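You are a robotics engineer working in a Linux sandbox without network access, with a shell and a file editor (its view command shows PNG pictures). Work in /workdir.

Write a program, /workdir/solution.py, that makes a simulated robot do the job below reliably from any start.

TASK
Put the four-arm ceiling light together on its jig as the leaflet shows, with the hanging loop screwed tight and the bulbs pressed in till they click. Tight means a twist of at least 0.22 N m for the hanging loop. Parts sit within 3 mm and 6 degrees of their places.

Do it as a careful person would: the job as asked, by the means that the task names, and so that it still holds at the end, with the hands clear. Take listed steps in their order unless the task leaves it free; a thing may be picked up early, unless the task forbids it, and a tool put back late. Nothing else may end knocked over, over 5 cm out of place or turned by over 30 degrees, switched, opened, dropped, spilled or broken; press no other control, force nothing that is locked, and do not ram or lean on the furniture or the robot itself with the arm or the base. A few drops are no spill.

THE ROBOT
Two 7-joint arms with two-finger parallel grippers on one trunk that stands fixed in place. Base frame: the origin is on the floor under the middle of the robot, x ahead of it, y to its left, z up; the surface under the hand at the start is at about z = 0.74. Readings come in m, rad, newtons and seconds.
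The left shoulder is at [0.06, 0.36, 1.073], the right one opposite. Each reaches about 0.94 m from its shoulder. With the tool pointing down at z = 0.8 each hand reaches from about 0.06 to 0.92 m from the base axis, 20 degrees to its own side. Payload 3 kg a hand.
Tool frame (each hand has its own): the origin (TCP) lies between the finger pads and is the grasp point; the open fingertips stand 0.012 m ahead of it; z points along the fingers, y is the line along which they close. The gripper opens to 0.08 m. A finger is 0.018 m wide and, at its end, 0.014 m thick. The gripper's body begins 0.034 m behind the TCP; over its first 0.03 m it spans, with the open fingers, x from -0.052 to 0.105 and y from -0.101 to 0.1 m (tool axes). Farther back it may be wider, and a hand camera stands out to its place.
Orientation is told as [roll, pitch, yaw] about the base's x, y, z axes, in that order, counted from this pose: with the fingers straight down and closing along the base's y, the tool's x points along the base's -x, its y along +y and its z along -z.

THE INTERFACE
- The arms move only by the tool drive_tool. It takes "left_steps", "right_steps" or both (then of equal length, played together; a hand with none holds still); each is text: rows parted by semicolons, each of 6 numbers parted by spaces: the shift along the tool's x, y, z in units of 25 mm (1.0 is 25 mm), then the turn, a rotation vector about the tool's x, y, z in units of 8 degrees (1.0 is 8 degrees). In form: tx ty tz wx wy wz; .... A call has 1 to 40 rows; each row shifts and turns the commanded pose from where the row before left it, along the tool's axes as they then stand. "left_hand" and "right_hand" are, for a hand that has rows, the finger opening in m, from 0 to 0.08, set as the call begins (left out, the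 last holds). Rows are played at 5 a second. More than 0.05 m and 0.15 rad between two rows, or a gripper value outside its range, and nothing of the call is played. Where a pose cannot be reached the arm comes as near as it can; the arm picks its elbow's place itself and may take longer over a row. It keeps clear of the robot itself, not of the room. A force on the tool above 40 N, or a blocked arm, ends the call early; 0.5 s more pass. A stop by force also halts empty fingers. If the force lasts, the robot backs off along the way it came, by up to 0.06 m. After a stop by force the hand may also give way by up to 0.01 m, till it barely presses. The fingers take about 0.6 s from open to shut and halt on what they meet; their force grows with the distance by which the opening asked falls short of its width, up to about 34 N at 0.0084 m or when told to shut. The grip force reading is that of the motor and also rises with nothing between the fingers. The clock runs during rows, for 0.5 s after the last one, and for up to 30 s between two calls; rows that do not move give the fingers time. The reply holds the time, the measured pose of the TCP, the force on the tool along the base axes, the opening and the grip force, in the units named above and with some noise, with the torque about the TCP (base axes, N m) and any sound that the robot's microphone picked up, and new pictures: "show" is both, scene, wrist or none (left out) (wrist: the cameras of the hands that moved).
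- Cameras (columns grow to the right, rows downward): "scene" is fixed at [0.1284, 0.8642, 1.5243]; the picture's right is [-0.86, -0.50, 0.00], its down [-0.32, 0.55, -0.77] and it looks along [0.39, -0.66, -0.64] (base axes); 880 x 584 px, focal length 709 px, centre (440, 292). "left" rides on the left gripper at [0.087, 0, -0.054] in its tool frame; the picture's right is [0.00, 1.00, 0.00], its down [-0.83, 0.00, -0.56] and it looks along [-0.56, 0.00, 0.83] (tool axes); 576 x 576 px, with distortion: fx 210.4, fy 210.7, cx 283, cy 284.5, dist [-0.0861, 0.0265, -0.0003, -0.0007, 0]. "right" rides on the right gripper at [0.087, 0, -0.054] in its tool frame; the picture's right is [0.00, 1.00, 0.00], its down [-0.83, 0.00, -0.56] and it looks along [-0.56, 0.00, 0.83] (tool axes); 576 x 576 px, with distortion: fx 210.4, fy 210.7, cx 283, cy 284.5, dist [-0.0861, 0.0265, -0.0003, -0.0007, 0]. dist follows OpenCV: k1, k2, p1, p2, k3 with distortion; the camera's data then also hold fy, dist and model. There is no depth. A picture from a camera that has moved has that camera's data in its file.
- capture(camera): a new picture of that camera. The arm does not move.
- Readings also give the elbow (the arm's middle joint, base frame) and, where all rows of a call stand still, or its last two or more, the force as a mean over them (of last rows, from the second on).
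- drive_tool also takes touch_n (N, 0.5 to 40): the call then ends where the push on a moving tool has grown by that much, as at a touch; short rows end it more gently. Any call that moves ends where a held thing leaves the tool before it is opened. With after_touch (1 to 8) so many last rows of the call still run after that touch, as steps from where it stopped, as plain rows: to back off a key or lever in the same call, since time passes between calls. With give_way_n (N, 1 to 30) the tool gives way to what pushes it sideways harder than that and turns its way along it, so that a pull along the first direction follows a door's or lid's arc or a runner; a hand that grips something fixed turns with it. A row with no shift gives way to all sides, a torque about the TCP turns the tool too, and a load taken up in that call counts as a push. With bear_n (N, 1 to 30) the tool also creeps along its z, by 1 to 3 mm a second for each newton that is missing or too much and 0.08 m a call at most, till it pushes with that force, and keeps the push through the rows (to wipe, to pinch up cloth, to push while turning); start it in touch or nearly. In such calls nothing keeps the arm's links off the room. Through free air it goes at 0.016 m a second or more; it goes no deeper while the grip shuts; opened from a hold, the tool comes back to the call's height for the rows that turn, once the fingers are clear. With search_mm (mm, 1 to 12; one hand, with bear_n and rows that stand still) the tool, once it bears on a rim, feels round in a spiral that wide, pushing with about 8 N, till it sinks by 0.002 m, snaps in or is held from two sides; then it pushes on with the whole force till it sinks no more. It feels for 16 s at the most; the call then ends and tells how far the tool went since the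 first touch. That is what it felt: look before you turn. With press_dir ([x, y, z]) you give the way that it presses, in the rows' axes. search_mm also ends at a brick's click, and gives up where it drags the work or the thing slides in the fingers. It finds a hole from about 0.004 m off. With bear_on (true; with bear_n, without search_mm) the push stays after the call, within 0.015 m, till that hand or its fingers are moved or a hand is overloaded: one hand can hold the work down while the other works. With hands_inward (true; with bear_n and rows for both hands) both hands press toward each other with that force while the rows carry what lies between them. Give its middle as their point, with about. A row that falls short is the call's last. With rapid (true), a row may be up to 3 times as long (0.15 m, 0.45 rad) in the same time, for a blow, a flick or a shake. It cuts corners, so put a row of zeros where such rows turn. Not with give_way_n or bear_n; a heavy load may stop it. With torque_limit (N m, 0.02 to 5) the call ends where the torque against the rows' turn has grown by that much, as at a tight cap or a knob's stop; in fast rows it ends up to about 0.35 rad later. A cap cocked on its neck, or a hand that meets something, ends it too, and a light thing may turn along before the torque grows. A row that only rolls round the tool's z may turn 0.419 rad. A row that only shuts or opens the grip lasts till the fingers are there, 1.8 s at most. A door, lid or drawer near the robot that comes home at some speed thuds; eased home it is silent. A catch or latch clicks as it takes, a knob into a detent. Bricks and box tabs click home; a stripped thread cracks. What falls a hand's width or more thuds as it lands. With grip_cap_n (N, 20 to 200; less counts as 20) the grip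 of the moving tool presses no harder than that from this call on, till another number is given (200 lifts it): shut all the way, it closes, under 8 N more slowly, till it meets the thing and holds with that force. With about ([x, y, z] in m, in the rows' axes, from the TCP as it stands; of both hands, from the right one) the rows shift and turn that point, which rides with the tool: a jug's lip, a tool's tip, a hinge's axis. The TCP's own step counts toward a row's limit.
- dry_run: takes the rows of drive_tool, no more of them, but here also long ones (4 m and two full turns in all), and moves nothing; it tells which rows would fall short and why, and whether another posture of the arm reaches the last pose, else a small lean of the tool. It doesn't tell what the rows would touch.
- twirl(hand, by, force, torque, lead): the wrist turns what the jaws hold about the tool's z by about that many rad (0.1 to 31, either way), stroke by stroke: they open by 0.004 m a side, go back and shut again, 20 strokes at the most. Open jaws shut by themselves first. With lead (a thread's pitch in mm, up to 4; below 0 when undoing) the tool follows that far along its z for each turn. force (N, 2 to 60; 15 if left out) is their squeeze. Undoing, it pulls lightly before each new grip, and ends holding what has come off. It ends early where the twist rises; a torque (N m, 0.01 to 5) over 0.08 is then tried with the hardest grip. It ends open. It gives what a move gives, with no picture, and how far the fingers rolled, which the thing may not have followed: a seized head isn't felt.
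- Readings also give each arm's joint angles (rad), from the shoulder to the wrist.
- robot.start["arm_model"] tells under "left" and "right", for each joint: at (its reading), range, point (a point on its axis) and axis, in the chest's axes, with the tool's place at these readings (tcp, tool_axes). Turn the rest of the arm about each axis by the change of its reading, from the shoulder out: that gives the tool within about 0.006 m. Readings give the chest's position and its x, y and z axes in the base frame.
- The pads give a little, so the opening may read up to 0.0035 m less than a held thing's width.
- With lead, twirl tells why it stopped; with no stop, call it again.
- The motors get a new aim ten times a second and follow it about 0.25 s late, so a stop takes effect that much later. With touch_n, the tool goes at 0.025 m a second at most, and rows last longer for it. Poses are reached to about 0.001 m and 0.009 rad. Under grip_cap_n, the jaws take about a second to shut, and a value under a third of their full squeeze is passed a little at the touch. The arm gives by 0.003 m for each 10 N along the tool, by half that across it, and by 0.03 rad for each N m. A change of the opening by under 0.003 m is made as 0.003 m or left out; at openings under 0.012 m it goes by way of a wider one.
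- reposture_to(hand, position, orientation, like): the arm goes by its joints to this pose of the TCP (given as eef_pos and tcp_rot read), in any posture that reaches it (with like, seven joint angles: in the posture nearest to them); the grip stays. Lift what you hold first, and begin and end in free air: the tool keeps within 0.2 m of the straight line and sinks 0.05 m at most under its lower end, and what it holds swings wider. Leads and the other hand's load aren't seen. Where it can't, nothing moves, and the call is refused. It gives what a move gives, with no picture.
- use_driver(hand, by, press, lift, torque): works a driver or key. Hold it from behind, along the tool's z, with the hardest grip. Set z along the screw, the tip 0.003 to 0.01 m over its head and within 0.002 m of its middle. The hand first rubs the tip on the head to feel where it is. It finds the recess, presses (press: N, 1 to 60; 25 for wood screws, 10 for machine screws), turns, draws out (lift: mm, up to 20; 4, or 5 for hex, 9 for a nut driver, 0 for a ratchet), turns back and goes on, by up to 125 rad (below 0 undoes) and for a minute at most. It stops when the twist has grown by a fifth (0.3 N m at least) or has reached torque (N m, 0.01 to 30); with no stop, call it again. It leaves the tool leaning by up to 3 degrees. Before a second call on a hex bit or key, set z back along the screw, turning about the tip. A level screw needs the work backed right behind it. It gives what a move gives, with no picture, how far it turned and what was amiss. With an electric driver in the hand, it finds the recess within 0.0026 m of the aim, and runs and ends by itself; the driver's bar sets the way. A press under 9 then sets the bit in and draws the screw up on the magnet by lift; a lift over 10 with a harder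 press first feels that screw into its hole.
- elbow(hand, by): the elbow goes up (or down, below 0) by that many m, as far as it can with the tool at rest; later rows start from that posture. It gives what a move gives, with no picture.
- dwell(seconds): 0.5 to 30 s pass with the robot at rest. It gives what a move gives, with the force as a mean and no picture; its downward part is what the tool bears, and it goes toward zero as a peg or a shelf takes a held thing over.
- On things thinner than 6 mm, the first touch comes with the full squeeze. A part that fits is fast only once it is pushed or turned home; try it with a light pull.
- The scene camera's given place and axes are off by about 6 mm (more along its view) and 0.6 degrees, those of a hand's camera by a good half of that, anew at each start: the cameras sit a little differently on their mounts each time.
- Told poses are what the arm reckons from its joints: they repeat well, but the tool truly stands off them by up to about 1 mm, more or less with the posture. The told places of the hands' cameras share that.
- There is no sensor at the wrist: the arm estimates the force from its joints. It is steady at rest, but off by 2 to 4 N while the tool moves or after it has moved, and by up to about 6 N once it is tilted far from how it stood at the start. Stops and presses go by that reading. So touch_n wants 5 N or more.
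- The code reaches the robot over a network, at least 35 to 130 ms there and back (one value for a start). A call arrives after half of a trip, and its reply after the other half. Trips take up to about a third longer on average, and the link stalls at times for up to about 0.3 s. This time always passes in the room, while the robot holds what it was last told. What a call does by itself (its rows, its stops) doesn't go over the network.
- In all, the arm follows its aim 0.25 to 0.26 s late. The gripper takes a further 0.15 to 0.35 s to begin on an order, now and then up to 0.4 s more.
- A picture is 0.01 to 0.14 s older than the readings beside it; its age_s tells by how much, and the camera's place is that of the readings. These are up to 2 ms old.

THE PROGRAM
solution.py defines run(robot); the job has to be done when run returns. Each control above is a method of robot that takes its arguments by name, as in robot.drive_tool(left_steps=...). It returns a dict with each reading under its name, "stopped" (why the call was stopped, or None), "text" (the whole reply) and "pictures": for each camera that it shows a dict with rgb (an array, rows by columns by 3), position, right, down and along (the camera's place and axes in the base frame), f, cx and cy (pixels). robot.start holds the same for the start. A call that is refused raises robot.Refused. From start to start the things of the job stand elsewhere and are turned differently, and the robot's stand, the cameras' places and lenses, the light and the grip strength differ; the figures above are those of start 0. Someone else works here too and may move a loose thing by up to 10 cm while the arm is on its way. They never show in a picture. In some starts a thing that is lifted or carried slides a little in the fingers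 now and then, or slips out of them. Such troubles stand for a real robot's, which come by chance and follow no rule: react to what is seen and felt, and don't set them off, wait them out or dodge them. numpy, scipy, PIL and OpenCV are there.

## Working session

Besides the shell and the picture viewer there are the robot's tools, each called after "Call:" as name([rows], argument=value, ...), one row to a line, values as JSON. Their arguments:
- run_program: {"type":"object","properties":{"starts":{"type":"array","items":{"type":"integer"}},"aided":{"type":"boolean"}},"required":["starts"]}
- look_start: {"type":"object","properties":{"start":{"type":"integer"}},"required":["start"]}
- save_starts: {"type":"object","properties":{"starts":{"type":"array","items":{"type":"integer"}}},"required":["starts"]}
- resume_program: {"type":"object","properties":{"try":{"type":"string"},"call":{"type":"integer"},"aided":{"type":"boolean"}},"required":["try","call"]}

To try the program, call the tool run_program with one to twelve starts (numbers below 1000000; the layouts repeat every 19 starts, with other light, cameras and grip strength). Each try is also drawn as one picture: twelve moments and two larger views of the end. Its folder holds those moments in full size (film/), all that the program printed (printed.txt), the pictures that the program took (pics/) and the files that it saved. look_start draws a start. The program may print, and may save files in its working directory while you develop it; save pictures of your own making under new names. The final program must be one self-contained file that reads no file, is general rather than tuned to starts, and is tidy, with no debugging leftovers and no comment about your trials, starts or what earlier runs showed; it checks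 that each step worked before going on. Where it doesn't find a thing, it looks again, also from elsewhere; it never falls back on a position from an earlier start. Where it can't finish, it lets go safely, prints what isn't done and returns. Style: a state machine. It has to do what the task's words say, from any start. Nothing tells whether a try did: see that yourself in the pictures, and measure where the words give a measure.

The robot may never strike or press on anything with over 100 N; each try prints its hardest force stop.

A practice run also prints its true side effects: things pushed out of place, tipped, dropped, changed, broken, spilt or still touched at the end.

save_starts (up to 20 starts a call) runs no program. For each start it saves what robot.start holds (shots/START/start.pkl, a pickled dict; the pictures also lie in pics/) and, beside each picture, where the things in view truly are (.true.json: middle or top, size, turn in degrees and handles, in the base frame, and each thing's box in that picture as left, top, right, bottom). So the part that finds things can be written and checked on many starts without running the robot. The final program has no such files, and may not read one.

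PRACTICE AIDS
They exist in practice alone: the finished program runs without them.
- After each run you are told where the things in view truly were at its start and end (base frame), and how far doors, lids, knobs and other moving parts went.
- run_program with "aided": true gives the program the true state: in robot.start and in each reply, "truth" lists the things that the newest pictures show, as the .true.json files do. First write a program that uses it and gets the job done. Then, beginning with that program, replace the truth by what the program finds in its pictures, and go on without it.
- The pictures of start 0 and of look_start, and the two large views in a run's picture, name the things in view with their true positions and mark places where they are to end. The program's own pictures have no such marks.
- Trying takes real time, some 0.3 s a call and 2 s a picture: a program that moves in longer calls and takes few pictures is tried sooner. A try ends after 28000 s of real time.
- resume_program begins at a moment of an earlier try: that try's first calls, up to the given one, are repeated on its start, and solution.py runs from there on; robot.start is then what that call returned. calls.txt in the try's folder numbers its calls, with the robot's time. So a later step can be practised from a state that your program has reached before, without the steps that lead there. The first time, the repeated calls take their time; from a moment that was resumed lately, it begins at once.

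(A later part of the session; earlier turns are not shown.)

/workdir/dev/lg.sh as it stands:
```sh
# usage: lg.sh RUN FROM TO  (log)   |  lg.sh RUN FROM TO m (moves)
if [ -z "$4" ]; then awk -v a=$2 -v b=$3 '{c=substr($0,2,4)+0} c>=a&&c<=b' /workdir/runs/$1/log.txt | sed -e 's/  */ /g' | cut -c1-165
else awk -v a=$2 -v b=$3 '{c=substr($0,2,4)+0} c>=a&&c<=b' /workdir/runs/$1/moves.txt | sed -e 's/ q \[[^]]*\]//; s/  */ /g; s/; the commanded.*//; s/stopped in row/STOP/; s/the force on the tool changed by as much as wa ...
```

```bash
cd /workdir; cat src/z_run.py
```

```text
# ------------------------------------------------------- the state machine

class State(enum.Enum):
    SURVEY = "look over the whole bench"
    SEARCH = "look round one spot for what has moved or fallen"
    CHOOSE = "plan the next move"
    APPROACH = "go over a part and measure it"
    GRASP = "take it"
    DRAG = "drag it into the open, if it cannot be taken where it lies"
    HAND_OVER = "pass a dish that lay upside down to the other hand"
    CARRY = "bring it over its goal"
    SET_DOWN = "put it on the bench"
    INSERT = "line it up and lower it onto its seat"
    PRESS = "press a bulb till it clicks"
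    RELEASE = "let go and see that it sits"
    PUSH_HOME = "press a bulb that has not clicked yet with a fingertip"
    SCREW = "run the loop down its thread"
    TIGHTEN = "tighten it"
    INSPECT = "look the finished light over"
    FINISH = "clear the hands and report"
    DONE = "done"


# Poses of the left hand (x, y, z, yaw, pitch) from which the bench is looked over, and those of a second look.
SURVEYS = [[(0.45, 0.52, 1.04, 0, 0), (0.58, 0.68, 1.06, 0, 0), (0.70, 0.50, 1.03, -80, 0), (0.70, 0.32, 1.03, -160, 0),
            (0.66, 0.10, 1.03, 70, 0), (0.76, 0.32, 1.04, 0, -15), (0.50, 0.20, 0.98, 0, -30), (0.48, 0.14, 1.0, 0, 10)],
           [(0.42, 0.62, 1.0, -30, 0), (0.62, 0.56, 1.03, -130, 0), (0.74, 0.42, 1.04, -40, 0), (0.72, 0.16, 1.03, -90, 0),
            (0.56, 0.24, 1.0, -170, 0), (0.62, 0.02, 1.03, 0, 0), (0.50, 0.30, 1.0, 80, 0), (0.40, 0.30, 1.0, 0, 0)]]
BENCH_LOW, BENCH_HIGH = np.array([0.21, -0.82]), np.array([1.0, 0.68])
ENTRY = {ARM: 24 * MM, COLUMN: 96 * MM, LOOP: 4.5 * MM, DISH: 46 * MM, TUBE: 42 * MM, BULB: 10.5 * MM}   # over the seat
RING_GRIP = 44.7 * MM   # the height of the tool over the loop's foot while it turns the ring
TIGHT = 0.44        # N m, with room for the error of the reading


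def unseen_terrain():
    """What is kept clear of before the bench has been seen."""
    ahead = np.arange(MAP_LOW[0], MAP_HIGH[0] - CELL / 2, CELL)
    heights = np.interp(ahead, [0.58, 0.64, 0.82, 0.88], [0.16, 0.25, 0.25, 0.28])
    return Terrain(np.repeat(heights[:, None], round((MAP_HIGH[1] - MAP_LOW[1]) / CELL), 1), [])


class Job:
    """Each state is a method that returns the next state."""

    def __init__(self, robot):
        self.robot = robot
        self.hands = [Hand(robot, side) for side in SIDES]
        self.bench = None
        self.calibrated = set()
        self.move = None        # the move under way
        self.hold = None        # the pose of the held part in the tool frame
        self.spot = None        # where to search
        self.searched = []      # the spots that have been searched since the last move
        self.screwer = None
        self.idle_twist = 0.0
        self.counts = collections.Counter()

    def run(self, state=State.SURVEY):
        while state is not State.DONE:
            self.counts[state] += 1
            try:
                state = getattr(self, state.name.lower())()
            except self.robot.Refused as refusal:
                print(f"Not done: the robot refused a call in the step '{state.value}': {refusal}")
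                state = State.DONE if state is State.FINISH else State.FINISH

    # ---- moving

    def terrain(self):
        if self.bench is None:
            return unseen_terrain()
        return self.bench.terrain() if self.hold is None else self.bench.terrain(self.move.thing)

    def follow_route(self, hand, end, opening=None):
        near = finger_points(round(max(opening or 0, hand.width), 3))
        laden = self.hold is not None and hand is self.move.hand
        if laden:
            near = np.vstack([near, apply(self.hold, self.move.thing.shape.points[::2])])
        terrain = self.terrain()
        path = route(hand.chain, hand.aim, end, terrain, near)
        if path is None:
            return False
        if laden:
            arrived = hand.drive(lowered(hand, path, terrain, near), stride=0.022)
        else:
            arrived = hand.drive(path, opening=opening)
        hand.way_back = path[-2::-1] if arrived else []
        return arrived

    def park(self, hand):
        if hand.parked:
            return
        if not self.follow_route(hand, hand.parking):
            hand.drive(hand.way_back or [shifted(hand.aim, Z * 0.05)])
            self.follow_route(hand, hand.parking)
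        if hand.parked:
            hand.straighten()

    def travel(self, hand, end, opening=None):
        """Takes a hand to a pose by a safe route, while the other one waits aside."""
        for other in self.hands:
            if other is not hand or hand.twisted and self.hold is None:
                self.park(other)
        return self.follow_route(hand, end, opening)

    def views_from(self, hand, tools):
        return [hand.look() for tool in tools if self.travel(hand, tool, 0.08)]

    def still_holds(self):
        hand = self.move.hand
        if hand.stopped and "left the tool" in hand.stopped:
            hand.drive([], rest=4)
        return hand.width > 0.8 * MM

    def dropped(self):
        """Sets off the search for a part that has left the fingers."""
        hand, thing = self.move.hand, self.move.thing
        self.spot, self.hold = apply(hand.tool @ self.hold, thing.shape.middle), None
        print(f"The {NAMES[thing.shape]} slipped out of the fingers.")
        self.bench.forget(thing)
        hand.rise(0.04)
        return State.SEARCH

    def shoved(self):
        """Sets off the search for a part that the fingers have met but not taken."""
        self.move.hand.failures.append(self.move.tool)
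        self.spot = self.move.thing.middle
        self.bench.forget(self.move.thing)
        return State.SEARCH

    def put_back(self):
        """Gives up a move with the part in the fingers: it returns to where it lay."""
        move = self.move
        move.hand.failures += [move.tool, move.goal @ inverse(self.hold)]
        move.goal, move.seat = move.thing.place, None
        return State.CARRY

    # ---- looking

    def survey(self):
        seen = {hand: [] for hand in self.hands}
        for poses in SURVEYS:
            for hand in sorted(self.hands, key=lambda hand: hand.parked):
                seen[hand] += self.views_from(hand, [hand.mirrored(*spot) for spot in poses])
                if hand not in self.calibrated and (mount := calibrate(seen[hand])) is not None:
                    hand.mount = mount
                    self.calibrated.add(hand)
            views = sum(seen.values(), [])
            if self.bench is None:
                jigs, _ = find(views, {JIG: 1}, BENCH_LOW, BENCH_HIGH)
                if not jigs:
                    continue
                self.bench = Bench(*jigs)
            self.bench.update(views, BENCH_LOW, BENCH_HIGH)
            self.bench.clutter, self.bench.bare = map_clutter(views, self.bench.things)
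            self.spot = self.bench.next_hint(self.searched)
            if len(self.calibrated) == 2 and (self.spot is not None or not self.bench.missing_parts()):
                break
        if self.bench is None:
            return State.FINISH
        return State.CHOOSE if self.spot is None else State.SEARCH

    def search(self):
        views = []
        for count, reach in ((3, 0.17), (6, 0.3)):
            hand, tools = viewpoints(self.hands, self.spot, self.terrain(), count)
            views += self.views_from(hand, [tool for tool in tools if all(np.abs(tool - v.tool).max() > 0.02 for v in views)])
            low, high = np.maximum(self.spot[:2] - reach, BENCH_LOW), np.minimum(self.spot[:2] + reach, BENCH_HIGH)
            self.bench.update(views, low, high)
            if not self.bench.missing_parts():
                return State.CHOOSE
        self.searched.append(self.spot)
        self.spot = self.bench.next_hint(self.searched)
        if self.spot is not None and len(self.searched) % 3:
            return State.SEARCH
        if len(self.searched) < 7 and self.counts[State.SURVEY] < 8:
            return State.SURVEY
        self.bench.trust_hints()
        return State.CHOOSE

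    def choose(self):
        seats = self.bench.open_seats()
        if not self.bench.loop_seat.fast and (not seats or ORDER.index(seats[0].shape) > ORDER.index(LOOP)):
            return State.SCREW if self.counts[State.SCREW] < 7 else State.FINISH
        if any(self.counts[seat] < 3 for seat in self.bench.unclicked()):
            return State.PUSH_HOME
        if not seats:
            return State.INSPECT if self.counts[State.INSPECT] < 2 else State.FINISH
        if self.counts[State.CHOOSE] > 120:
            return State.FINISH
        self.move = self.bench.clearing_move(self.hands) or self.bench.fitting_move(self.hands)
        if self.move.thing is None:
            self.counts["no move"] += 1
            return State.SURVEY if self.counts["no move"] < 2 else State.FINISH
        self.searched, self.bench.hints = [], []
        return State.APPROACH

    # ---- taking a part

    def approach(self):
        move = self.move
        hand, thing, planned = move.hand, move.thing, move.thing.place
        if not self.travel(hand, move.grip.backed_off(move.tool, HOVER), move.grip.opening):
            hand.failures.append(move.tool)
            self.park(hand)
            return State.CHOOSE
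        view = hand.look()
        near = [other for other in self.bench.loose() if other is not thing and apart(other.middle, thing.middle) < 0.1]
        support = self.bench.support(thing, [view], thing.rest.ways(planned, 3 * MM))
        if support is None or support < SHOWN or self.bench.recheck([view], near):
            self.spot = thing.middle
            hand.failures += [move.tool] * (support is None or support < SHOWN)
            return State.SEARCH
        swung = np.linalg.norm(turn_vector((inverse(planned) @ thing.place)[:3, :3]))
        if apart(thing.middle, apply(planned, thing.shape.middle)) > 5 * MM or swung > 12 * DEG:
            return State.CHOOSE
        move.tool = move.grip.follow(move.tool, planned, thing.place)
        return State.DRAG if isinstance(move.grip, Drag) else State.GRASP

    def drag(self):
        move = self.move
        hand = move.hand
        hand.drive([shifted(move.tool, Z * 0.012)], stride=0.012)
        if hand.lower(shifted(move.tool, -Z * 0.013), touch=5) > MM:
            pressed = shifted(hand.aim, -Z * 2 * MM)
            hand.drive([pressed, shifted(pressed, (move.goal - move.thing.place)[:3, 3] * [1, 1, 0])], stride=0.004, touch_n=20)
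        hand.rise(0.05)
        return self.shoved()

    def grasp(self):
        move = self.move
        hand, grip = move.hand, move.grip
        hand.drive([grip.backed_off(move.tool, HOVER - 0.012)], stride=0.012)
        reached = hand.lower(move.tool) < 3 * MM
        if reached:
            hand.grip(0)
        exact = not (grip.aside or grip.skew or isinstance(grip, Pinch))
        if not reached or hand.width < 1.5 * MM or exact and abs(hand.width - grip.width + MM) > 3 * MM:
            hand.grip(grip.opening)
            hand.drive([grip.backed_off(move.tool, HOVER)], stride=0.012)
            return self.shoved()
        self.hold = inverse(hand.tool) @ move.thing.place
        if exact:
            self.hold[1, 3] -= apply(self.hold, grip.point)[1]
        under_sill = apply(move.thing.place, move.thing.shape.points)[:, 0].max() + 0.015 - SILL
        if under_sill > 0:
            hand.drive([shifted(hand.aim, Z * 6 * MM - X * out) for out in (0, under_sill)], stride=0.012)
        if self.still_holds():
            hand.rise(0.035 if move.thing.place[2, 3] < BENCH + 0.03 else 0.06, rest=1)
        if not self.still_holds():
            return self.dropped()
        return State.HAND_OVER if move.taker else State.CARRY

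    def hand_over(self):
        move = self.move
        giver, taker = move.hand, move.taker
        waiting = {hand: hand.mirrored(0.5, 0.2, 1.1, 90) for hand in self.hands}
        facing = {hand: hand.mirrored(0.5, 0.1, 1.1, 90, 90) @ pose(rotation=turn(Z * 45 * DEG)) for hand in self.hands}
        met = self.travel(giver, waiting[giver]) and self.follow_route(taker, waiting[taker], 0.08)
        met = met and giver.drive([facing[giver], shifted(facing[giver], -Y * 0.1 * giver.outward)], stride=0.022)
        if met:
            self.hold[1, 3] -= apply(self.hold, DISH.middle)[1]
            self.measure_hold(giver.look())
            dish = giver.tool @ self.hold
            rotation = turn(turn_onto(facing[taker][:3, 2], -dish[:3, 2])) @ facing[taker][:3, :3]
            tool = pose(apply(dish, inverse(HANDED_OVER)[:3, 3]), rotation)
            met = taker.drive([facing[taker], tool @ pose(-Z * 0.04)]) and taker.drive([tool], stride=0.004, rest=1, touch_n=7)
        if met:
            taker.grip(0)
            met = abs(taker.width - 56.4 * MM) < 4 * MM
        if met:
            giver.grip(0.08)
            self.move, self.hold = Move(0, move.thing, taker, STANDING_GRIPS[DISH][0], tool, move.goal), HANDED_OVER.copy()
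            move.thing.rest, move.thing.place = UPRIGHT[DISH], move.goal
        else:
            taker.grip(0.08)
        for hand in (giver, taker) if met else (taker, giver):
            if hand.tool[2, 2] > -0.9:
                hand.drive([hand.aim @ pose(-Z * 0.06), waiting[hand]], stride=0.022)
        if not self.still_holds():
            return self.dropped()
        return State.CARRY if met else self.put_back()

    def carry(self):
        move = self.move
        above = ENTRY[move.thing.shape] + 0.018 if move.seat else 0.03
        end = shifted(move.goal @ inverse(self.hold), Z * above)
        arrived = self.travel(move.hand, end)
        if not arrived and self.still_holds():
            arrived = self.travel(move.hand, end)
        if not self.still_holds():
            return self.dropped()
        if arrived:
            return State.INSERT if move.seat else State.SET_DOWN
        if move.goal is not move.thing.place:
            return self.put_back()
        move.goal = move.hand.tool @ self.hold
        move.goal[2, 3] -= apply(move.goal, move.thing.shape.points)[:, 2].min() - BENCH
        return State.SET_DOWN

    def measure_hold(self, view):
        """Measures how the part sits in the fingers.  Tells whether the view shows it there."""
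        shape = self.move.thing.shape
        for off in (1, 4):
            ways = shifts(X * off * MM, Y * 0.4 * MM, Z * off * MM) + turns(np.zeros(3), Y * off * 2.5 * DEG, X * 0.6 * DEG)
            ways += turns(self.hold[:3, 3], self.hold[:3, 2] * off * 1.5 * DEG) if shape in (ARM, LOOP) else []
            hold, support = measure(shape, self.hold, [view], ways, carried=True)
            if support > SHOWN:
                self.hold = hold
                return True
        return False

    def tool_for(self, goal):
        """The pose of the tool that puts the held part upright at a goal."""
        if self.move.thing.shape is ARM:
            return goal @ inverse(self.hold)
        tool = self.move.hand.tool
        part = tool @ self.hold
        return shifted(turned_about(tool, turn_onto(part[:3, 2], Z), part[:3, 3]), goal[:3, 3] - part[:3, 3])

    # ---- putting it down

    def set_down(self):
        move = self.move
        hand, thing = move.hand, move.thing
        tool, view = move.goal @ inverse(self.hold), hand.look()
        if stands(move.goal) and not move.grip.aside and self.measure_hold(view):
            tool = self.tool_for(move.goal)
        hand.drive([pose(np.r_[tool[:2, 3], hand.aim[2, 3]], tool[:3, :3])], stride=0.012)
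        hand.lower(shifted(tool, -Z * 4 * MM), touch=5)
        if not self.still_holds():
            return self.dropped()
        place = hand.tool @ self.hold
        hand.grip(min(hand.width + 16 * MM, 0.08))
        self.hold = None
        hand.drive([move.grip.backed_off(hand.aim, HOVER)], stride=0.012)
        thing.rest, thing.place = resting(thing.shape, place)
        thing.set_aside += 1
        support = self.bench.support(thing, [hand.look()], thing.rest.ways(thing.place, 5 * MM))
        self.spot = thing.middle
        return State.CHOOSE if support is not None and support > SHOWN else State.SEARCH

    def measure_seat(self, seat, views, others):
        """Where the views show a seat to be, by the jig or the part under it; or None."""
        base = seat.under.part if seat.under else self.bench.jig
        nominal = seat.under.place if seat.under else base.place
        ways = shifts(X * MM, Y * MM, Z * 0.3 * MM) + turns(self.bench.jig.middle, Z * 0.4 * DEG)
        others = others + around([thing for thing in self.bench.things if thing not in (base, seat.part, self.move.thing)],
                                 seat.place[:3, 3])
        place, support = measure(base.shape, nominal, views, ways, others)
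        return place @ inverse(nominal) @ seat.place if support > SHOWN else None

    def line_up(self):
        """Brings the held part just over its entry.  Returns the pose of the tool with the part on its seat."""
        move = self.move
        hand, shape, tool = move.hand, move.thing.shape, None
        for above in (7 * MM, 4 * MM, 4 * MM):
            view = hand.look()
            if not self.still_holds() or not self.measure_hold(view):
                return None
            goal = self.measure_seat(move.seat, [view], [(shape, view.tool @ self.hold)])
            move.goal = move.goal if goal is None else pose(goal[:3, 3], (goal if shape is ARM else move.goal)[:3, :3])
            before, tool = tool, self.tool_for(move.goal)
            over = shifted(tool, Z * (ENTRY[shape] + above))
            if apart(over[:3, 3], hand.tool[:3, 3]) > 2 * MM or over[2, 3] > hand.tool[2, 3]:
                hand.drive([pose(np.r_[over[:2, 3], max(over[2, 3], hand.aim[2, 3])], over[:3, :3])], stride=0.006)
            hand.lower(over)
            if before is not None and np.linalg.norm((tool - before)[:3, 3]) < 1.5 * MM:
                break
        return tool

    def insert(self):
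        move = self.move
        hand, shape = move.hand, move.thing.shape
        seated, hand.heard_click = 2.5 * MM, False
        on_rim = max(ENTRY[shape] - 5 * MM, seated)
        for _ in range(3):
            tool = self.line_up()
            if tool is None:
                break
            gap = self.sink(tool)
            if gap > on_rim and self.still_holds():
                gap = self.sink(tool)
            if gap > on_rim and self.still_holds():
                tool = self.feel_for_entry(tool)
            if gap > seated and self.still_holds():
                gap = self.sink(tool, touch=10)
            if not self.still_holds():
                return State.RELEASE
            if gap < max(ENTRY[shape] - 10 * MM, seated):
                return State.PRESS if shape is BULB else State.RELEASE
            hand.rise(ENTRY[shape] + 0.012 - gap)
        return self.put_back() if self.still_holds() else self.dropped()

    def sink(self, tool, touch=7):
        """Lowers the held part till it touches.  Tells how far the tool then stands above a pose."""
        return self.move.hand.lower(shifted(tool, -Z * 4 * MM), touch) - 4 * MM

    def feel_for_entry(self, tool):
        """Feels round for the entry with a part that stands on its rim.  Returns the corrected pose of the tool."""
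        hand = self.move.hand
        hand.drive([], rest=2, bear_n=8, search_mm=4, press_dir=(-Z @ hand.tool[:3, :3]).tolist())
        hand.aim = hand.tool
        if self.move.thing.shape is ARM and hand.tool[2, 3] < tool[2, 3] + 0.01:
            hand.drive([shifted(tool, Z * 3 * MM)], stride=0.004)   # its pocket leaves the outer end free to swing
            return tool
        return pose(np.r_[hand.tool[:2, 3], tool[2, 3]], tool[:3, :3])

    def push_for_click(self, hand, seat):
        """Pushes down in short steps till a click is heard or the force is all that a bulb can need."""
        for _ in range(10):
            if hand.heard_click or hand.force[2] > 31:
                break
            if not hand.drive([shifted(hand.aim, -Z * 2 * MM)], stride=0.002, rest=2):
                break
        hand.drive([hand.tool], stride=0.004)
        seat.fast = hand.heard_click

    def press(self):
        self.push_for_click(self.move.hand, self.move.seat)
        return State.RELEASE

    def release(self):
        move = self.move
        hand, thing, seat = move.hand, move.thing, move.seat
        place, self.hold = hand.tool @ self.hold, None
        hand.grip(move.grip.opening)
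        hand.rise(0.045)
        view = hand.look()
        goal = self.measure_seat(seat, [view], [(thing.shape, seat.place)])
        if self.bench.sits(thing, seat, seat.turned_like(move.goal if goal is None else goal, place), [view]):
            return State.CHOOSE
        print(f"The {NAMES[thing.shape]} is not seen on its seat.")
        self.spot = thing.middle
        self.bench.forget(thing)
        return State.SEARCH

    def push_home(self):
        seat = min(self.bench.unclicked(), key=lambda seat: self.counts[seat])
        self.counts[seat] += 1
        hand, tool = plan_pushing(self.hands, apply(seat.part.place, Z * BULB_TIP), self.bench.terrain(seat.part))
        if not self.travel(hand, shifted(tool, Z * 0.03), 0):
            return State.CHOOSE
        hand.heard_click = False
        if abs(hand.lower(shifted(tool, -Z * 5 * MM)) - 5 * MM) < 4 * MM:
            self.push_for_click(hand, seat)
        hand.rise(0.05)
        return State.CHOOSE

    # ---- the hanging loop

    def screw(self):
        loop = self.bench.loop_seat.part
        ring = np.r_[self.bench.jig.place[:2, 3], loop.place[2, 3] + RING_GRIP]
        lowest = BENCH + HUB_TOP + COLUMN_TOP + RING_GRIP
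        hand, last = plan_screwing(self.hands, ring, self.bench.terrain(loop))
        self.screwer = hand

        def over_ring():
            ahead = (heading(loop.place[:3, 0]) - last) % math.pi
            return ahead, pose(np.r_[loop.place[:2, 3], ring[2]], tool_rotation(last + ahead))

        if not self.travel(hand, shifted(over_ring()[1], Z * 0.05), 0.046):
            return State.CHOOSE
        ways = shifts(X * MM, Y * MM, Z * MM) + turns(loop.place[:3, 3], Z * 8 * DEG)
        self.bench.support(loop, [hand.look()], ways)
        ahead, tool = over_ring()
        hand.spin(wrap(yaw_of(hand.aim) - last - math.pi / 2) + math.pi / 2 - ahead, 0.3)
        hand.drive([shifted(tool, Z * 0.03)], stride=0.012)
        hand.lower(tool)
        for _ in range(22):
            self.idle_twist = hand.torque[2]
            hand.grip(0)
            if not 2.5 * MM < hand.width < 8 * MM:
                break
            if not self.stroke(hand, ahead):
                return State.TIGHTEN
            hand.grip(0.046)
            hand.spin(-math.pi, 0.4, rest=1)
            hand.settle()
            tool = shifted(tool, -Z * min(PITCH * ahead / (2 * math.pi), tool[2, 3] - lowest))
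            ahead = math.pi
            hand.drive([pose(tool[:3, 3], tool_rotation(last + ahead))], stride=0.004)
        hand.grip(0.046)
        hand.rise(0.05)
        return State.CHOOSE

    def stroke(self, hand, angle):
        """Turns the loop on by an angle.  Tells whether it still runs freely."""
        for _ in range(3):
            before = yaw_of(hand.tool)
            if hand.spin(angle, 0.2, torque_limit=0.28):
                return True
            angle -= abs(wrap(yaw_of(hand.tool) - before))
        return False

    def tighten(self):
        hand, seat = self.screwer, self.bench.loop_seat
        loop, home = seat.part, seat.place[2, 3] - THREAD
        for _ in range(14):
            hand.spin(0.05, 0.02, rest=3)
            twist = hand.torque[2]
            if twist - self.idle_twist > TIGHT or hand.width > 9 * MM or hand.stopped:
                break
        loop.place = pose(np.r_[loop.place[:2, 3], home], turn(Z * yaw_of(hand.tool)))
        hand.drive([], rest=4, opening=0.046)
        twist -= hand.torque[2]
        hand.rise(0.045)
        ways = shifts(X * 0.5 * MM, Y * 0.5 * MM, Z * 3 * MM) + turns(loop.place[:3, 3], Z * 8 * DEG)
        self.bench.support(loop, [hand.look()], ways)
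        if twist > 0.32 and loop.place[2, 3] - home < 2.5 * MM:
            seat.offset, seat.fast = shifted(seat.offset, -Z * THREAD), True
        return State.CHOOSE

    # ---- the end

    def inspect(self):
        jig = self.bench.jig
        hand, tools = viewpoints(self.hands, jig.middle, self.terrain(), 5)
        views = self.views_from(hand, tools)
        self.bench.support(jig, views, jig.rest.ways(jig.place, MM))
        for seat in self.bench.seats:
            if not self.bench.sits(seat.part, seat, seat.turned_like(seat.place, seat.part.place), views):
                print(f"A {NAMES[seat.shape]} is not seen in its place.")
                self.spot = seat.part.middle
                self.bench.forget(seat.part)
        return State.SEARCH if self.bench.open_seats() else State.FINISH

    def finish(self):
        if self.hold is not None:
            hand = self.move.hand
            hand.lower(pose(np.r_[hand.aim[:2, 3], BENCH + 0.012], hand.aim[:3, :3]), touch=5)
            hand.grip(self.move.grip.opening)
            self.hold = None
            hand.rise(HOVER)
        for hand in self.hands:
            self.park(hand)
        for hand in self.hands:
            self.follow_route(hand, hand.mirrored(0.45, 0.25, 1.15))
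        if self.bench is None:
            print("Not done: the jig was not found, so nothing was put together.")
            return State.DONE
        undone = [f"{count} x {NAMES[shape]} not fitted"
                  for shape, count in collections.Counter(seat.shape for seat in self.bench.open_seats()).items()]
        undone += ["the hanging loop is not tight"] * (not self.bench.loop_seat.fast)
        undone += ["a bulb was not heard to click"] * len(self.bench.unclicked())
        print("Not done: " + "; ".join(undone) + "." if undone else "The light is put together.")
        return State.DONE


def run(robot):
    cv2.setNumThreads(1)
    Job(robot).run()
```

```bash
cd /workdir; cat src/g_hand.py; cat src/j_bench.py
```

```text
# ------------------------------------------------------------------- hands

class Chain:
    """The kinematics of one arm, for many postures at once."""

    def __init__(self, model, chest):
        self.rest, self.limits = np.array(model["at"]), np.array(model["range"])
        self.points, self.axes = np.array(model["point"]) + chest, unit(np.array(model["axis"]))
        self.mirror = -np.sign(self.axes[0, 2])
        self.tool = pose(model["tcp"] + chest, Rotation.from_matrix(np.transpose(model["tool_axes"])).as_matrix())

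    def forward(self, angles):
        """Tool poses, and the points and axes of the joints."""
        frames = np.tile(np.eye(4), (len(angles), 1, 1))
        points, axes = [], []
        for point, axis, by in zip(self.points, self.axes, (angles - self.rest).T):
            points.append(frames[:, :3, :3] @ point + frames[:, :3, 3])
            axes.append(frames[:, :3, :3] @ axis)
            joint = np.tile(np.eye(4), (len(angles), 1, 1))
            joint[:, :3, :3] = Rotation.from_rotvec(by[:, None] * axis).as_matrix()
            joint[:, :3, 3] = point - joint[:, :3, :3] @ point
            frames = frames @ joint
        return frames @ self.tool, np.stack(points, 1), np.stack(axes, 1)

    def solve(self, tools):
        """Postures with the elbow up for tool poses, and how far each stays from the joints' limits."""
        tools = np.reshape(tools, (-1, 4, 4))
        wrists = tools[:, :3, 3] - 0.2 * tools[:, :3, 2] - self.points[0]
        angles = np.tile([0.0, 0.4, 0.0, 2.0, 0.0, 0.9, 0.0], (len(tools), 1))
        angles[:, 0] = -self.mirror * np.arctan2(wrists[:, 1], wrists[:, 0])
        angles[:, 6] = angles[:, 0] + self.mirror * np.arctan2(-tools[:, 0, 1], tools[:, 1, 1])
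        for _ in range(22):
            reached, points, axes = self.forward(angles)
            turning = Rotation.from_matrix(tools[:, :3, :3] @ reached[:, :3, :3].transpose(0, 2, 1)).as_rotvec()
            error = np.c_[tools[:, :3, 3] - reached[:, :3, 3], 0.3 * turning]
            slopes = np.concatenate([np.cross(axes, reached[:, None, :3, 3] - points), 0.3 * axes], 2)
            slopes[:, 2] = 0
            step = np.linalg.solve(slopes @ slopes.transpose(0, 2, 1) + 2e-4 * np.eye(7), slopes @ error[..., None])
            angles += np.clip(step[..., 0], -0.4, 0.4)
            angles[:, :6] = np.clip(angles[:, :6], *self.limits[:6].T)
        middle = self.limits[6].mean()
        angles[:, 6] = middle + wrap(angles[:, 6] - middle)
        leeway = np.minimum(angles - self.limits[:, 0], self.limits[:, 1] - angles)
        leeway[:, [3, 5]] = np.minimum(leeway[:, [3, 5]], angles[:, [3, 5]] - [0.5, 0.1])    # straight elbow, wrist
        return angles, np.where(np.linalg.norm(error, axis=1) < MM, leeway.min(1), -1.0)


def between(start, end, share):
    swing = turn_vector(end[:3, :3] @ start[:3, :3].T)
    return pose(start[:3, 3] + share * (end[:3, 3] - start[:3, 3]), turn(share * swing) @ start[:3, :3])


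def stepped(path, stride, swing):
    """The poses along a path, no farther apart than stride and swing."""
    poses = [path[0]]
    for start, end in zip(path, path[1:]):
        change = inverse(start) @ end
        count = max(np.linalg.norm(change[:3, 3]) / stride, np.linalg.norm(turn_vector(change[:3, :3])) / swing)
        count = max(1, math.ceil(count - 1e-6))
        poses += [between(start, end, (k + 1) / count) for k in range(count)]
    return poses


def nearest_on(poses, tool):
    """The pose of a path that lies nearest to the tool."""
    fine = stepped(poses, 0.2 * MM, 1.0)
    return min(fine, key=lambda each: np.linalg.norm((each - tool)[:3, 3]))


def rows_of(poses):
    changes = [inverse(start) @ end for start, end in zip(poses, poses[1:])]
    rows = [np.r_[c[:3, 3] / (25 * MM), turn_vector(c[:3, :3]) / (8 * DEG)] for c in changes]
    return "; ".join(" ".join(f"{value:.5f}" for value in row) for row in rows)


class Hand:
    """One arm with its gripper and camera."""

    def __init__(self, robot, side):
        self.robot, self.side = robot, side
        self.chain = Chain(robot.start["arm_model"][side], np.array(robot.start["chest position"]))
        self.mount = np.eye(4)
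        self.heard_click = False
        self.failures = []      # poses at which it tried in vain to take or place something
        self.way_back = []      # its last route, from the end to the start
        self.outward = 1 if side == "left" else -1
        self.parking = self.mirrored(0.30, 0.60, 1.15)
        self.read(robot.start)
        self.aim = self.tool

    def mirrored(self, x, y, z, yaw=0, pitch=0):
        """A pose that is told for the left hand (in degrees), for this hand."""
        return pose([x, y * self.outward, z], tool_rotation(yaw * DEG * self.outward, pitch * DEG))

    @property
    def parked(self):
        return apart(self.tool[:3, 3], self.parking[:3, 3]) < 0.03

    @property
    def twisted(self):
        """Whether the shoulder has swung over, which soon brings its joints to their ends."""
        return abs(self.angles[2]) > 1.7

    def read(self, reply):
        def reading(name):
            return np.array(reply[f"{self.side}_{name}"], float)

        roll, pitch, yaw = reading("tcp_rot")
        self.tool = pose(reading("eef_pos"), tool_rotation(yaw, pitch, roll))
        self.angles, self.width = reading("joint angles"), float(reading("width"))
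        self.force = reading("mean force" if f"{self.side}_mean force" in reply else "wrist_force")
        self.torque = reading("torque")
        self.reply = reply
        self.heard_click = self.heard_click or "heard: snap" in reply["text"]
        self.stopped = reply["stopped"] or ("out of reach" if "hand out of reach" in reply["text"] else "")
        return reply

    def drive(self, path, stride=0.04, swing=0.13, opening=None, rest=0, **options):
        """Moves through the poses, then rests for some rows.  Tells whether it got to the end."""
        poses = stepped([self.aim, *path], stride, swing)
        poses += poses[-1:] * rest
        if opening is not None:
            options[f"{self.side}_hand"] = float(np.clip(opening, 0, 0.08))
        for first in range(0, len(poses) - 1, 40):
            self.read(self.robot.drive_tool(**{f"{self.side}_steps": rows_of(poses[first:first + 41])}, **options))
            if self.stopped:
                self.aim = nearest_on(poses, self.tool) if "on the row's line" in self.stopped else self.tool
                return False
        self.aim = poses[-1]
        return True

    def rise(self, by, **options):
        return self.drive([shifted(self.aim, Z * by)], stride=0.012, **options)

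    def lower(self, tool, touch=7):
        """Goes slowly to a pose, or till it touches something.  Tells how far above the pose it is."""
        near = between(tool, self.aim, min(8 * MM / max(np.linalg.norm((tool - self.aim)[:3, 3]), MM), 1))
        self.drive(stepped([near, tool], 1.6 * MM, 0.13), stride=0.004, rest=1, touch_n=touch)
        return self.tool[2, 3] - tool[2, 3]

    def grip(self, opening):
        self.drive([], rest=1, opening=opening)

    def spin(self, angle, swing, **options):
        """Turns about the tool's own axis."""
        return self.drive([self.aim @ pose(rotation=turn(Z * angle * k / 3)) for k in (1, 2, 3)], swing=swing, **options)

    def straighten(self):
        """Takes up the usual posture, if the arm has left it.  The hand must be in free air."""
        (angles,), (leeway,) = self.chain.solve([self.tool])
        if leeway > 0 and np.abs(angles - self.angles).max() > 0.6:
            try:
                self.read(self.robot.reposture_to(hand=self.side, position=self.tool[:3, 3].tolist(), like=angles.tolist(),
                                                  orientation=list(self.reply[f"{self.side}_tcp_rot"])))
            except self.robot.Refused:
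                return
            self.aim = self.tool

    def settle(self):
        """Corrects the reckoned aim by where the tool has come to rest in free air."""
        self.aim = pose(self.tool[:3, 3], between(self.aim, self.tool, 0.4)[:3, :3])

    def look(self):
        self.drive([], rest=2, show="wrist")
        self.settle()
        return View(self.reply["pictures"][self.side], self.tool, self.width, self.mount)


# --------------------------------------------------------------- the bench

NAMES = {ARM: "arm", COLUMN: "column", LOOP: "hanging loop", DISH: "dish", TUBE: "candle tube", BULB: "bulb"}
ORDER = list(NAMES)
WANTED = {JIG: 1, RACK: 1, SLEEVE: 1, ARM: 4, COLUMN: 1, LOOP: 1, DISH: 4, TUBE: 4, BULB: 4}
EASY = 3.0      # a move of this cost is made without looking for a better way
SHOWN = 0.33    # the share of its outline by which a thing is seen to be where it was
HARD = 6.0      # over this cost, neighbours are moved to make room


class Seat:
    """The place of one part on the light.  It rests on the part of another seat, or on the jig."""

    def __init__(self, jig, shape, offset, under=None):
        self.jig, self.shape, self.offset, self.under = jig, shape, offset, under
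        self.part = None
        self.fast = False   # whether its bulb has clicked, or its loop is tight

    @property
    def place(self):
        return self.jig.place @ self.offset

    def turned_like(self, place, other):
        """A place of this seat with the heading of another pose, where the seat leaves that free."""
        return place if self.shape is ARM else pose(place[:3, 3], turn(Z * heading(other[:3, 0])))


class Bench:
    """All that is known of the bench: fixtures, loose parts and the light so far."""

    def __init__(self, jig):
        self.jig, self.things = jig, [jig]
        self.clutter = self.bare = None
        self.hints = []             # matches for missing parts that want a closer look
        self.open_to_the_end = []   # parts that the light will not shut in
        arms = [Seat(self.jig, ARM, pose(level(a) * SOCKET_RADIUS + Z * POST_TOP, turn(Z * a))) for a in QUARTERS]
        column = Seat(self.jig, COLUMN, pose(Z * HUB_TOP))
        self.loop_seat = Seat(self.jig, LOOP, pose(Z * (HUB_TOP + COLUMN_TOP + THREAD)), column)
        self.seats = [*arms, column, self.loop_seat]
        for shape, height in ((DISH, CUP_TOP), (TUBE, DISH_FLOOR), (BULB, BULB_FOOT)):
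            self.seats += [Seat(self.jig, shape, arm.offset @ pose(Z * height), arm) for arm in arms]

    def loose(self, *shapes):
        fitted = [seat.part for seat in self.seats]
        return [thing for thing in self.things if thing.shape in (shapes or ORDER) and thing not in fitted]

    def open_seats(self, *shapes):
        return [seat for seat in self.seats if seat.part is None and seat.shape in (shapes or ORDER)]

    def unclicked(self):
        return [seat for seat in self.seats if seat.shape is BULB and seat.part and not seat.fast]

    def missing(self):
        counts = {shape: count - sum(thing.shape is shape for thing in self.things) for shape, count in WANTED.items()}
        return {shape: count for shape, count in counts.items() if count > 0}

    def missing_parts(self):
        return [shape for shape in self.missing() if shape in ORDER]

    def forget(self, thing):
        self.things.remove(thing)
        for seat in self.seats:
            seat.part = None if seat.part is thing else seat.part

    def support(self, thing, views, ways):
        """Fits a thing to the views, which moves it only if they show it.  None if it is out of their sight."""
        others = around([other for other in self.things if other is not thing], thing.middle)
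        in_sight = Outline(thing.shape, thing.place, views, others).levers
        if len(in_sight) < 25:
            return None
        place, support = measure(thing.shape, thing.place, views, ways, others)
        if support > SHOWN:
            thing.place = place
        return support

    def recheck(self, views, things):
        """Forgets those of the things that are no longer where the views should show them, and returns them."""
        gone = []
        for thing in things:
            near = best_views(views, thing.middle, 3)
            support = self.support(thing, near, thing.rest.ways(thing.place, 2 * MM))
            if support is not None and support < SHOWN:
                gone.append(thing)
        for thing in gone:
            self.forget(thing)
        return gone

    def sits(self, thing, seat, place, views):
        """Whether the views show a part at its place on a seat.  If so, the seat is taken."""
        ways = shifts(X * 0.6 * MM, Y * 0.6 * MM, Z * 2 * MM) + turns(place[:3, 3], X * DEG, Y * DEG)
        ways += turns(place[:3, 3], Z * (8 if thing.shape is LOOP else 0.5) * DEG)
        thing.rest, thing.place = UPRIGHT[thing.shape], place
        support = self.support(thing, views, ways)
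        if support is None or support < SHOWN or np.linalg.norm((thing.place - place)[:3, 3]) > 3 * MM:
            return False
        seat.part = thing
        return True

    def update(self, views, low, high):
        """Brings what is known between two corners of the bench up to date.

        A fitted part that is not seen keeps its seat unless it turns up elsewhere."""
        fitted = {seat: seat.part for seat in self.seats if seat.part}
        self.recheck(views, [thing for thing in self.things[1:] if np.all((low < thing.middle[:2]) & (thing.middle[:2] < high))])
        found, hints = find(views, self.missing(), low, high, self.things)
        self.things += found
        for shape in self.missing_parts():
            while shape in self.missing() and (thing := find_tumbled(views, shape, low, high, self.things)):
                if not thing.sure:
                    hints.append(thing)
                    break
                self.things.append(thing)
                found.append(thing)
        for thing in found:
            self.adopt(thing, views)
        for seat, part in fitted.items():
            if seat.part is None and seat.shape in self.missing():
                seat.part = part
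                self.things.append(part)
        self.hints = sorted(hints + self.hints, key=lambda hint: -hint.score)

    def next_hint(self, searched):
        """Where the likeliest match for a missing part lies that has not been searched yet, or None."""
        spots = [hint.middle for hint in self.hints if hint.shape in self.missing_parts()]
        return next((spot for spot in spots if all(apart(spot, other) > 0.06 for other in searched)), None)

    def trust_hints(self):
        """Takes the best matches for the missing parts, since no look has given better ones."""
        for hint in self.hints:
            if hint.shape in self.missing_parts() and not any(hint.overlaps(other, 0.3) for other in self.things):
                self.things.append(hint)

    def adopt(self, thing, views):
        """Takes a newly found thing off the map of clutter, and gives it the seat that it sits on, if any."""
        if self.clutter is not None:
            footprint = np.zeros(self.clutter.shape, np.uint8)
            footprint.reshape(-1)[cells_of(apply(thing.place, thing.shape.points))] = 1
            self.clutter = np.where(cv2.dilate(footprint, disc(6)) > 0, 0, self.clutter)
        for seat in self.open_seats(thing.shape):
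            rest, place = thing.rest, thing.place
            if stands(place) and np.linalg.norm((place - seat.place)[:3, 3]) < 0.012:
                if not self.sits(thing, seat, seat.turned_like(seat.place, place), best_views(views, thing.middle, 3)):
                    thing.rest, thing.place = rest, place

    def terrain(self, *without):
        return Terrain(self.clutter, [thing for thing in self.things if thing not in without])

    def terrain_in_turn(self, thing, *without):
        """The terrain round a part once the light has grown up to its step."""
        steps = ORDER[:ORDER.index(thing.shape) + (WANTED[thing.shape] > 1)]
        grown = self.open_seats(*steps) if steps else []
        return Terrain(self.clutter, [t for t in self.things if t is not thing and t not in without] + grown)

    def aside(self, hands, thing, away_from=None):
        bare = self.bare
        if away_from is not None:
            row, column = np.unravel_index(cells_of(away_from.middle), bare.shape)
            bare = cv2.circle(np.uint8(bare), (int(column), int(row)), round(0.15 / CELL), 0, -1) > 0
        return plan_aside(hands, thing, self.open_seats(thing.shape), self.terrain(thing), self.terrain_in_turn(thing), bare)

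    def freeing_move(self, hands, thing, cost):
        """A move that sets aside a neighbour which makes a part hard or impossible to take, or None."""
        near = sorted((other for other in self.loose() if other is not thing and other.set_aside < 2),
                      key=lambda other: np.linalg.norm(other.middle - thing.middle))
        near = [other for other in near if np.linalg.norm(other.middle - thing.middle) < 0.19]
        for gone in [[other] for other in near] + [near] * (len(near) > 1):
            freed = cheapest(takes(hands, thing, self.terrain(thing, *gone))).cost
            if freed + EASY < cost:
                move = cheapest(self.aside(hands, other, thing) for other in gone)
                if freed + move.cost + 1 < cost:
                    return move
        return None

    def aside_or_freeing(self, hands, thing):
        move = self.aside(hands, thing)
        if move.cost <= HARD:
            return move
        move = cheapest([move, plan_dragging(hands, thing, self.terrain(thing), self.bare)])
        return self.freeing_move(hands, thing, move.cost) or move

    def clearing_move(self, hands):
        """A move that takes a part out of the way before the light shuts it in, or None."""
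        for thing in self.loose():
            if apart(thing.middle, self.jig.middle) > 0.3 or thing in self.open_to_the_end:
                continue
            gone = self.loose(*ORDER[:ORDER.index(thing.shape)]) if thing.shape is not ARM else []
            later = cheapest(takes(hands, thing, self.terrain_in_turn(thing, *gone))).cost
            if later > EASY:
                move = self.aside_or_freeing(hands, thing)
                if move.cost < later + 2 * (later > HARD):
                    return move
            self.open_to_the_end.append(thing)
        return None

    def fitting_move(self, hands):
        """The best move for the step that the light has come to: it fits a part or helps to."""
        shape = self.open_seats()[0].shape
        seats, parts = self.open_seats(shape), self.loose(shape)
        direct = Move()
        for thing in parts:
            direct = cheapest([direct, plan_fitting(hands, thing, seats, self.terrain(thing))])
            if direct.cost < EASY / 2:
                break
        if direct.cost < EASY:
            return direct
        relay = cheapest(self.helping_move(hands, thing) for thing in parts if thing.set_aside < 4)
        return direct if direct.cost < relay.cost + 2 else relay

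    def helping_move(self, hands, thing):
        if thing.shape is DISH and flipped(thing.place):
            move = plan_turning_over(hands, thing, self.terrain(thing), self.bare)
            if move.thing:
                return move
        return self.aside_or_freeing(hands, thing)
```

```bash
cd /workdir; sh dev/lg.sh 032_start63 196 300 | cut -c1-260 | head -130
```

```text
[ 196 649] settle [ 0.3 0.2 -0.4] [0.1 0.3 0. ]
[ 196 649] seat sup 0.62 moved [-0.5 -0.2 0.2] [0. 0. 0.] [649.9 180.1 890.7]
[ 196 649] support LOOP [650.2 180.4 914. ] 0.54 
[ 196 649] CHOOSE
[ 196 649] SCREW
[ 199 660] settle [-0. 0.8 0.3] [-0.1 0.2 0.1]
[ 199 660] support LOOP [650.1 180.8 913.5] 0.61 
[ 202 665] lower gap -0.1 xy [ 0.4 -0.1] F [-0.2 0.1 0.3] 
[ 203 666] grip w 5.3
[ 206 673] settle [0.1 0.1 0. ] [-0.4 -0.2 0. ]
[ 208 676] grip w 5.3
[ 211 685] settle [ 0.1 0. -0.6] [ 0. -0.2 0.1]
[ 213 687] grip w 5.3
[ 216 695] settle [-0.1 0. 0.6] [-0. 0.2 0.1]
[ 218 698] grip w 5.3
[ 221 708] settle [ 0. -0.4 -0.8] [-0.2 -0.2 0.2]
[ 223 711] grip w 5.3
[ 226 718] settle [ 0.2 -0.3 -0.3] [ 0.2 -0. -0. ]
[ 228 720] grip w 5.3
[ 231 728] settle [-0.2 0.7 0.5] [0. 0.2 0.1]
[ 233 730] grip w 5.3
[ 236 738] settle [ 0.1 -0.3 0.5] [-0. -0.1 -0.1]
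[ 238 741] grip w 5.3
[ 241 749] settle [-0.1 -0.1 -0.4] [ 0.1 -0.1 0. ]
[ 243 751] grip w 5.3
[ 246 758] settle [0.2 0.4 0.2] [-0.1 0.1 -0.2]
[ 248 761] grip w 5.3
[ 251 768] settle [-0.6 -0.4 -0.4] [0. 0. 0.3]
[ 253 771] grip w 5.3
[ 254 776] ! ['stopped in row 13 (left hand): the torque grew by the amount asked; the commanded pose is now the measured one']
[ 257 781] settle [0.2 0.4 0.2] [-0.1 -0.2 0.3]
[ 259 783] grip w 5.3
[ 262 793] settle [-0.3 -0.3 -0.1] [-0. 0.3 0.3]
[ 264 795] grip w 5.3
[ 265 800] ! ['stopped in row 18 (left hand): the torque grew by the amount asked; the commanded pose is now the measured one']
[ 268 806] settle [ 0.4 0.5 -0.2] [-0.1 0.1 -0.7]
[ 270 808] grip w 9.8
[ 272 810] CHOOSE
[ 272 810] SCREW
[ 274 815] settle [-0.4 -0.1 0.8] [ 0.1 -0.1 -0.2]
[ 274 815] support LOOP [648.9 181.8 912.4] 0.35 
[ 277 820] lower gap -0.0 xy [ 0.3 -0.2] F [-0.7 -0.1 0.1] 
[ 278 822] grip w 24.5
[ 280 825] CHOOSE
[ 280 825] SCREW
[ 282 828] settle [-0.2 -0.1 0. ] [ 0. -0.2 -0.4]
[ 282 828] support LOOP [648.7 182. 911.8] 0.4 
[ 285 833] lower gap -1.0 xy [0.1 0.2] F [-0.1 -0.5 0. ] 
[ 286 834] grip w 24.5
[ 288 838] CHOOSE
[ 288 838] SCREW
[ 290 841] settle [ 0.3 0. -0.6] [ 0. 0.1 -0.3]
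[ 290 841] support LOOP [649. 182.1 911.6] 0.41 
[ 293 846] lower gap -0.3 xy [-0. -0.3] F [-0.5 -0.5 0.7] 
[ 294 848] grip w 23.8
[ 296 851] CHOOSE
[ 296 851] SCREW
[ 298 854] settle [-0.2 -0. -0. ] [0. 0. 0.]
[ 298 854] support LOOP [649.1 182.2 911.6] 0.38 
```

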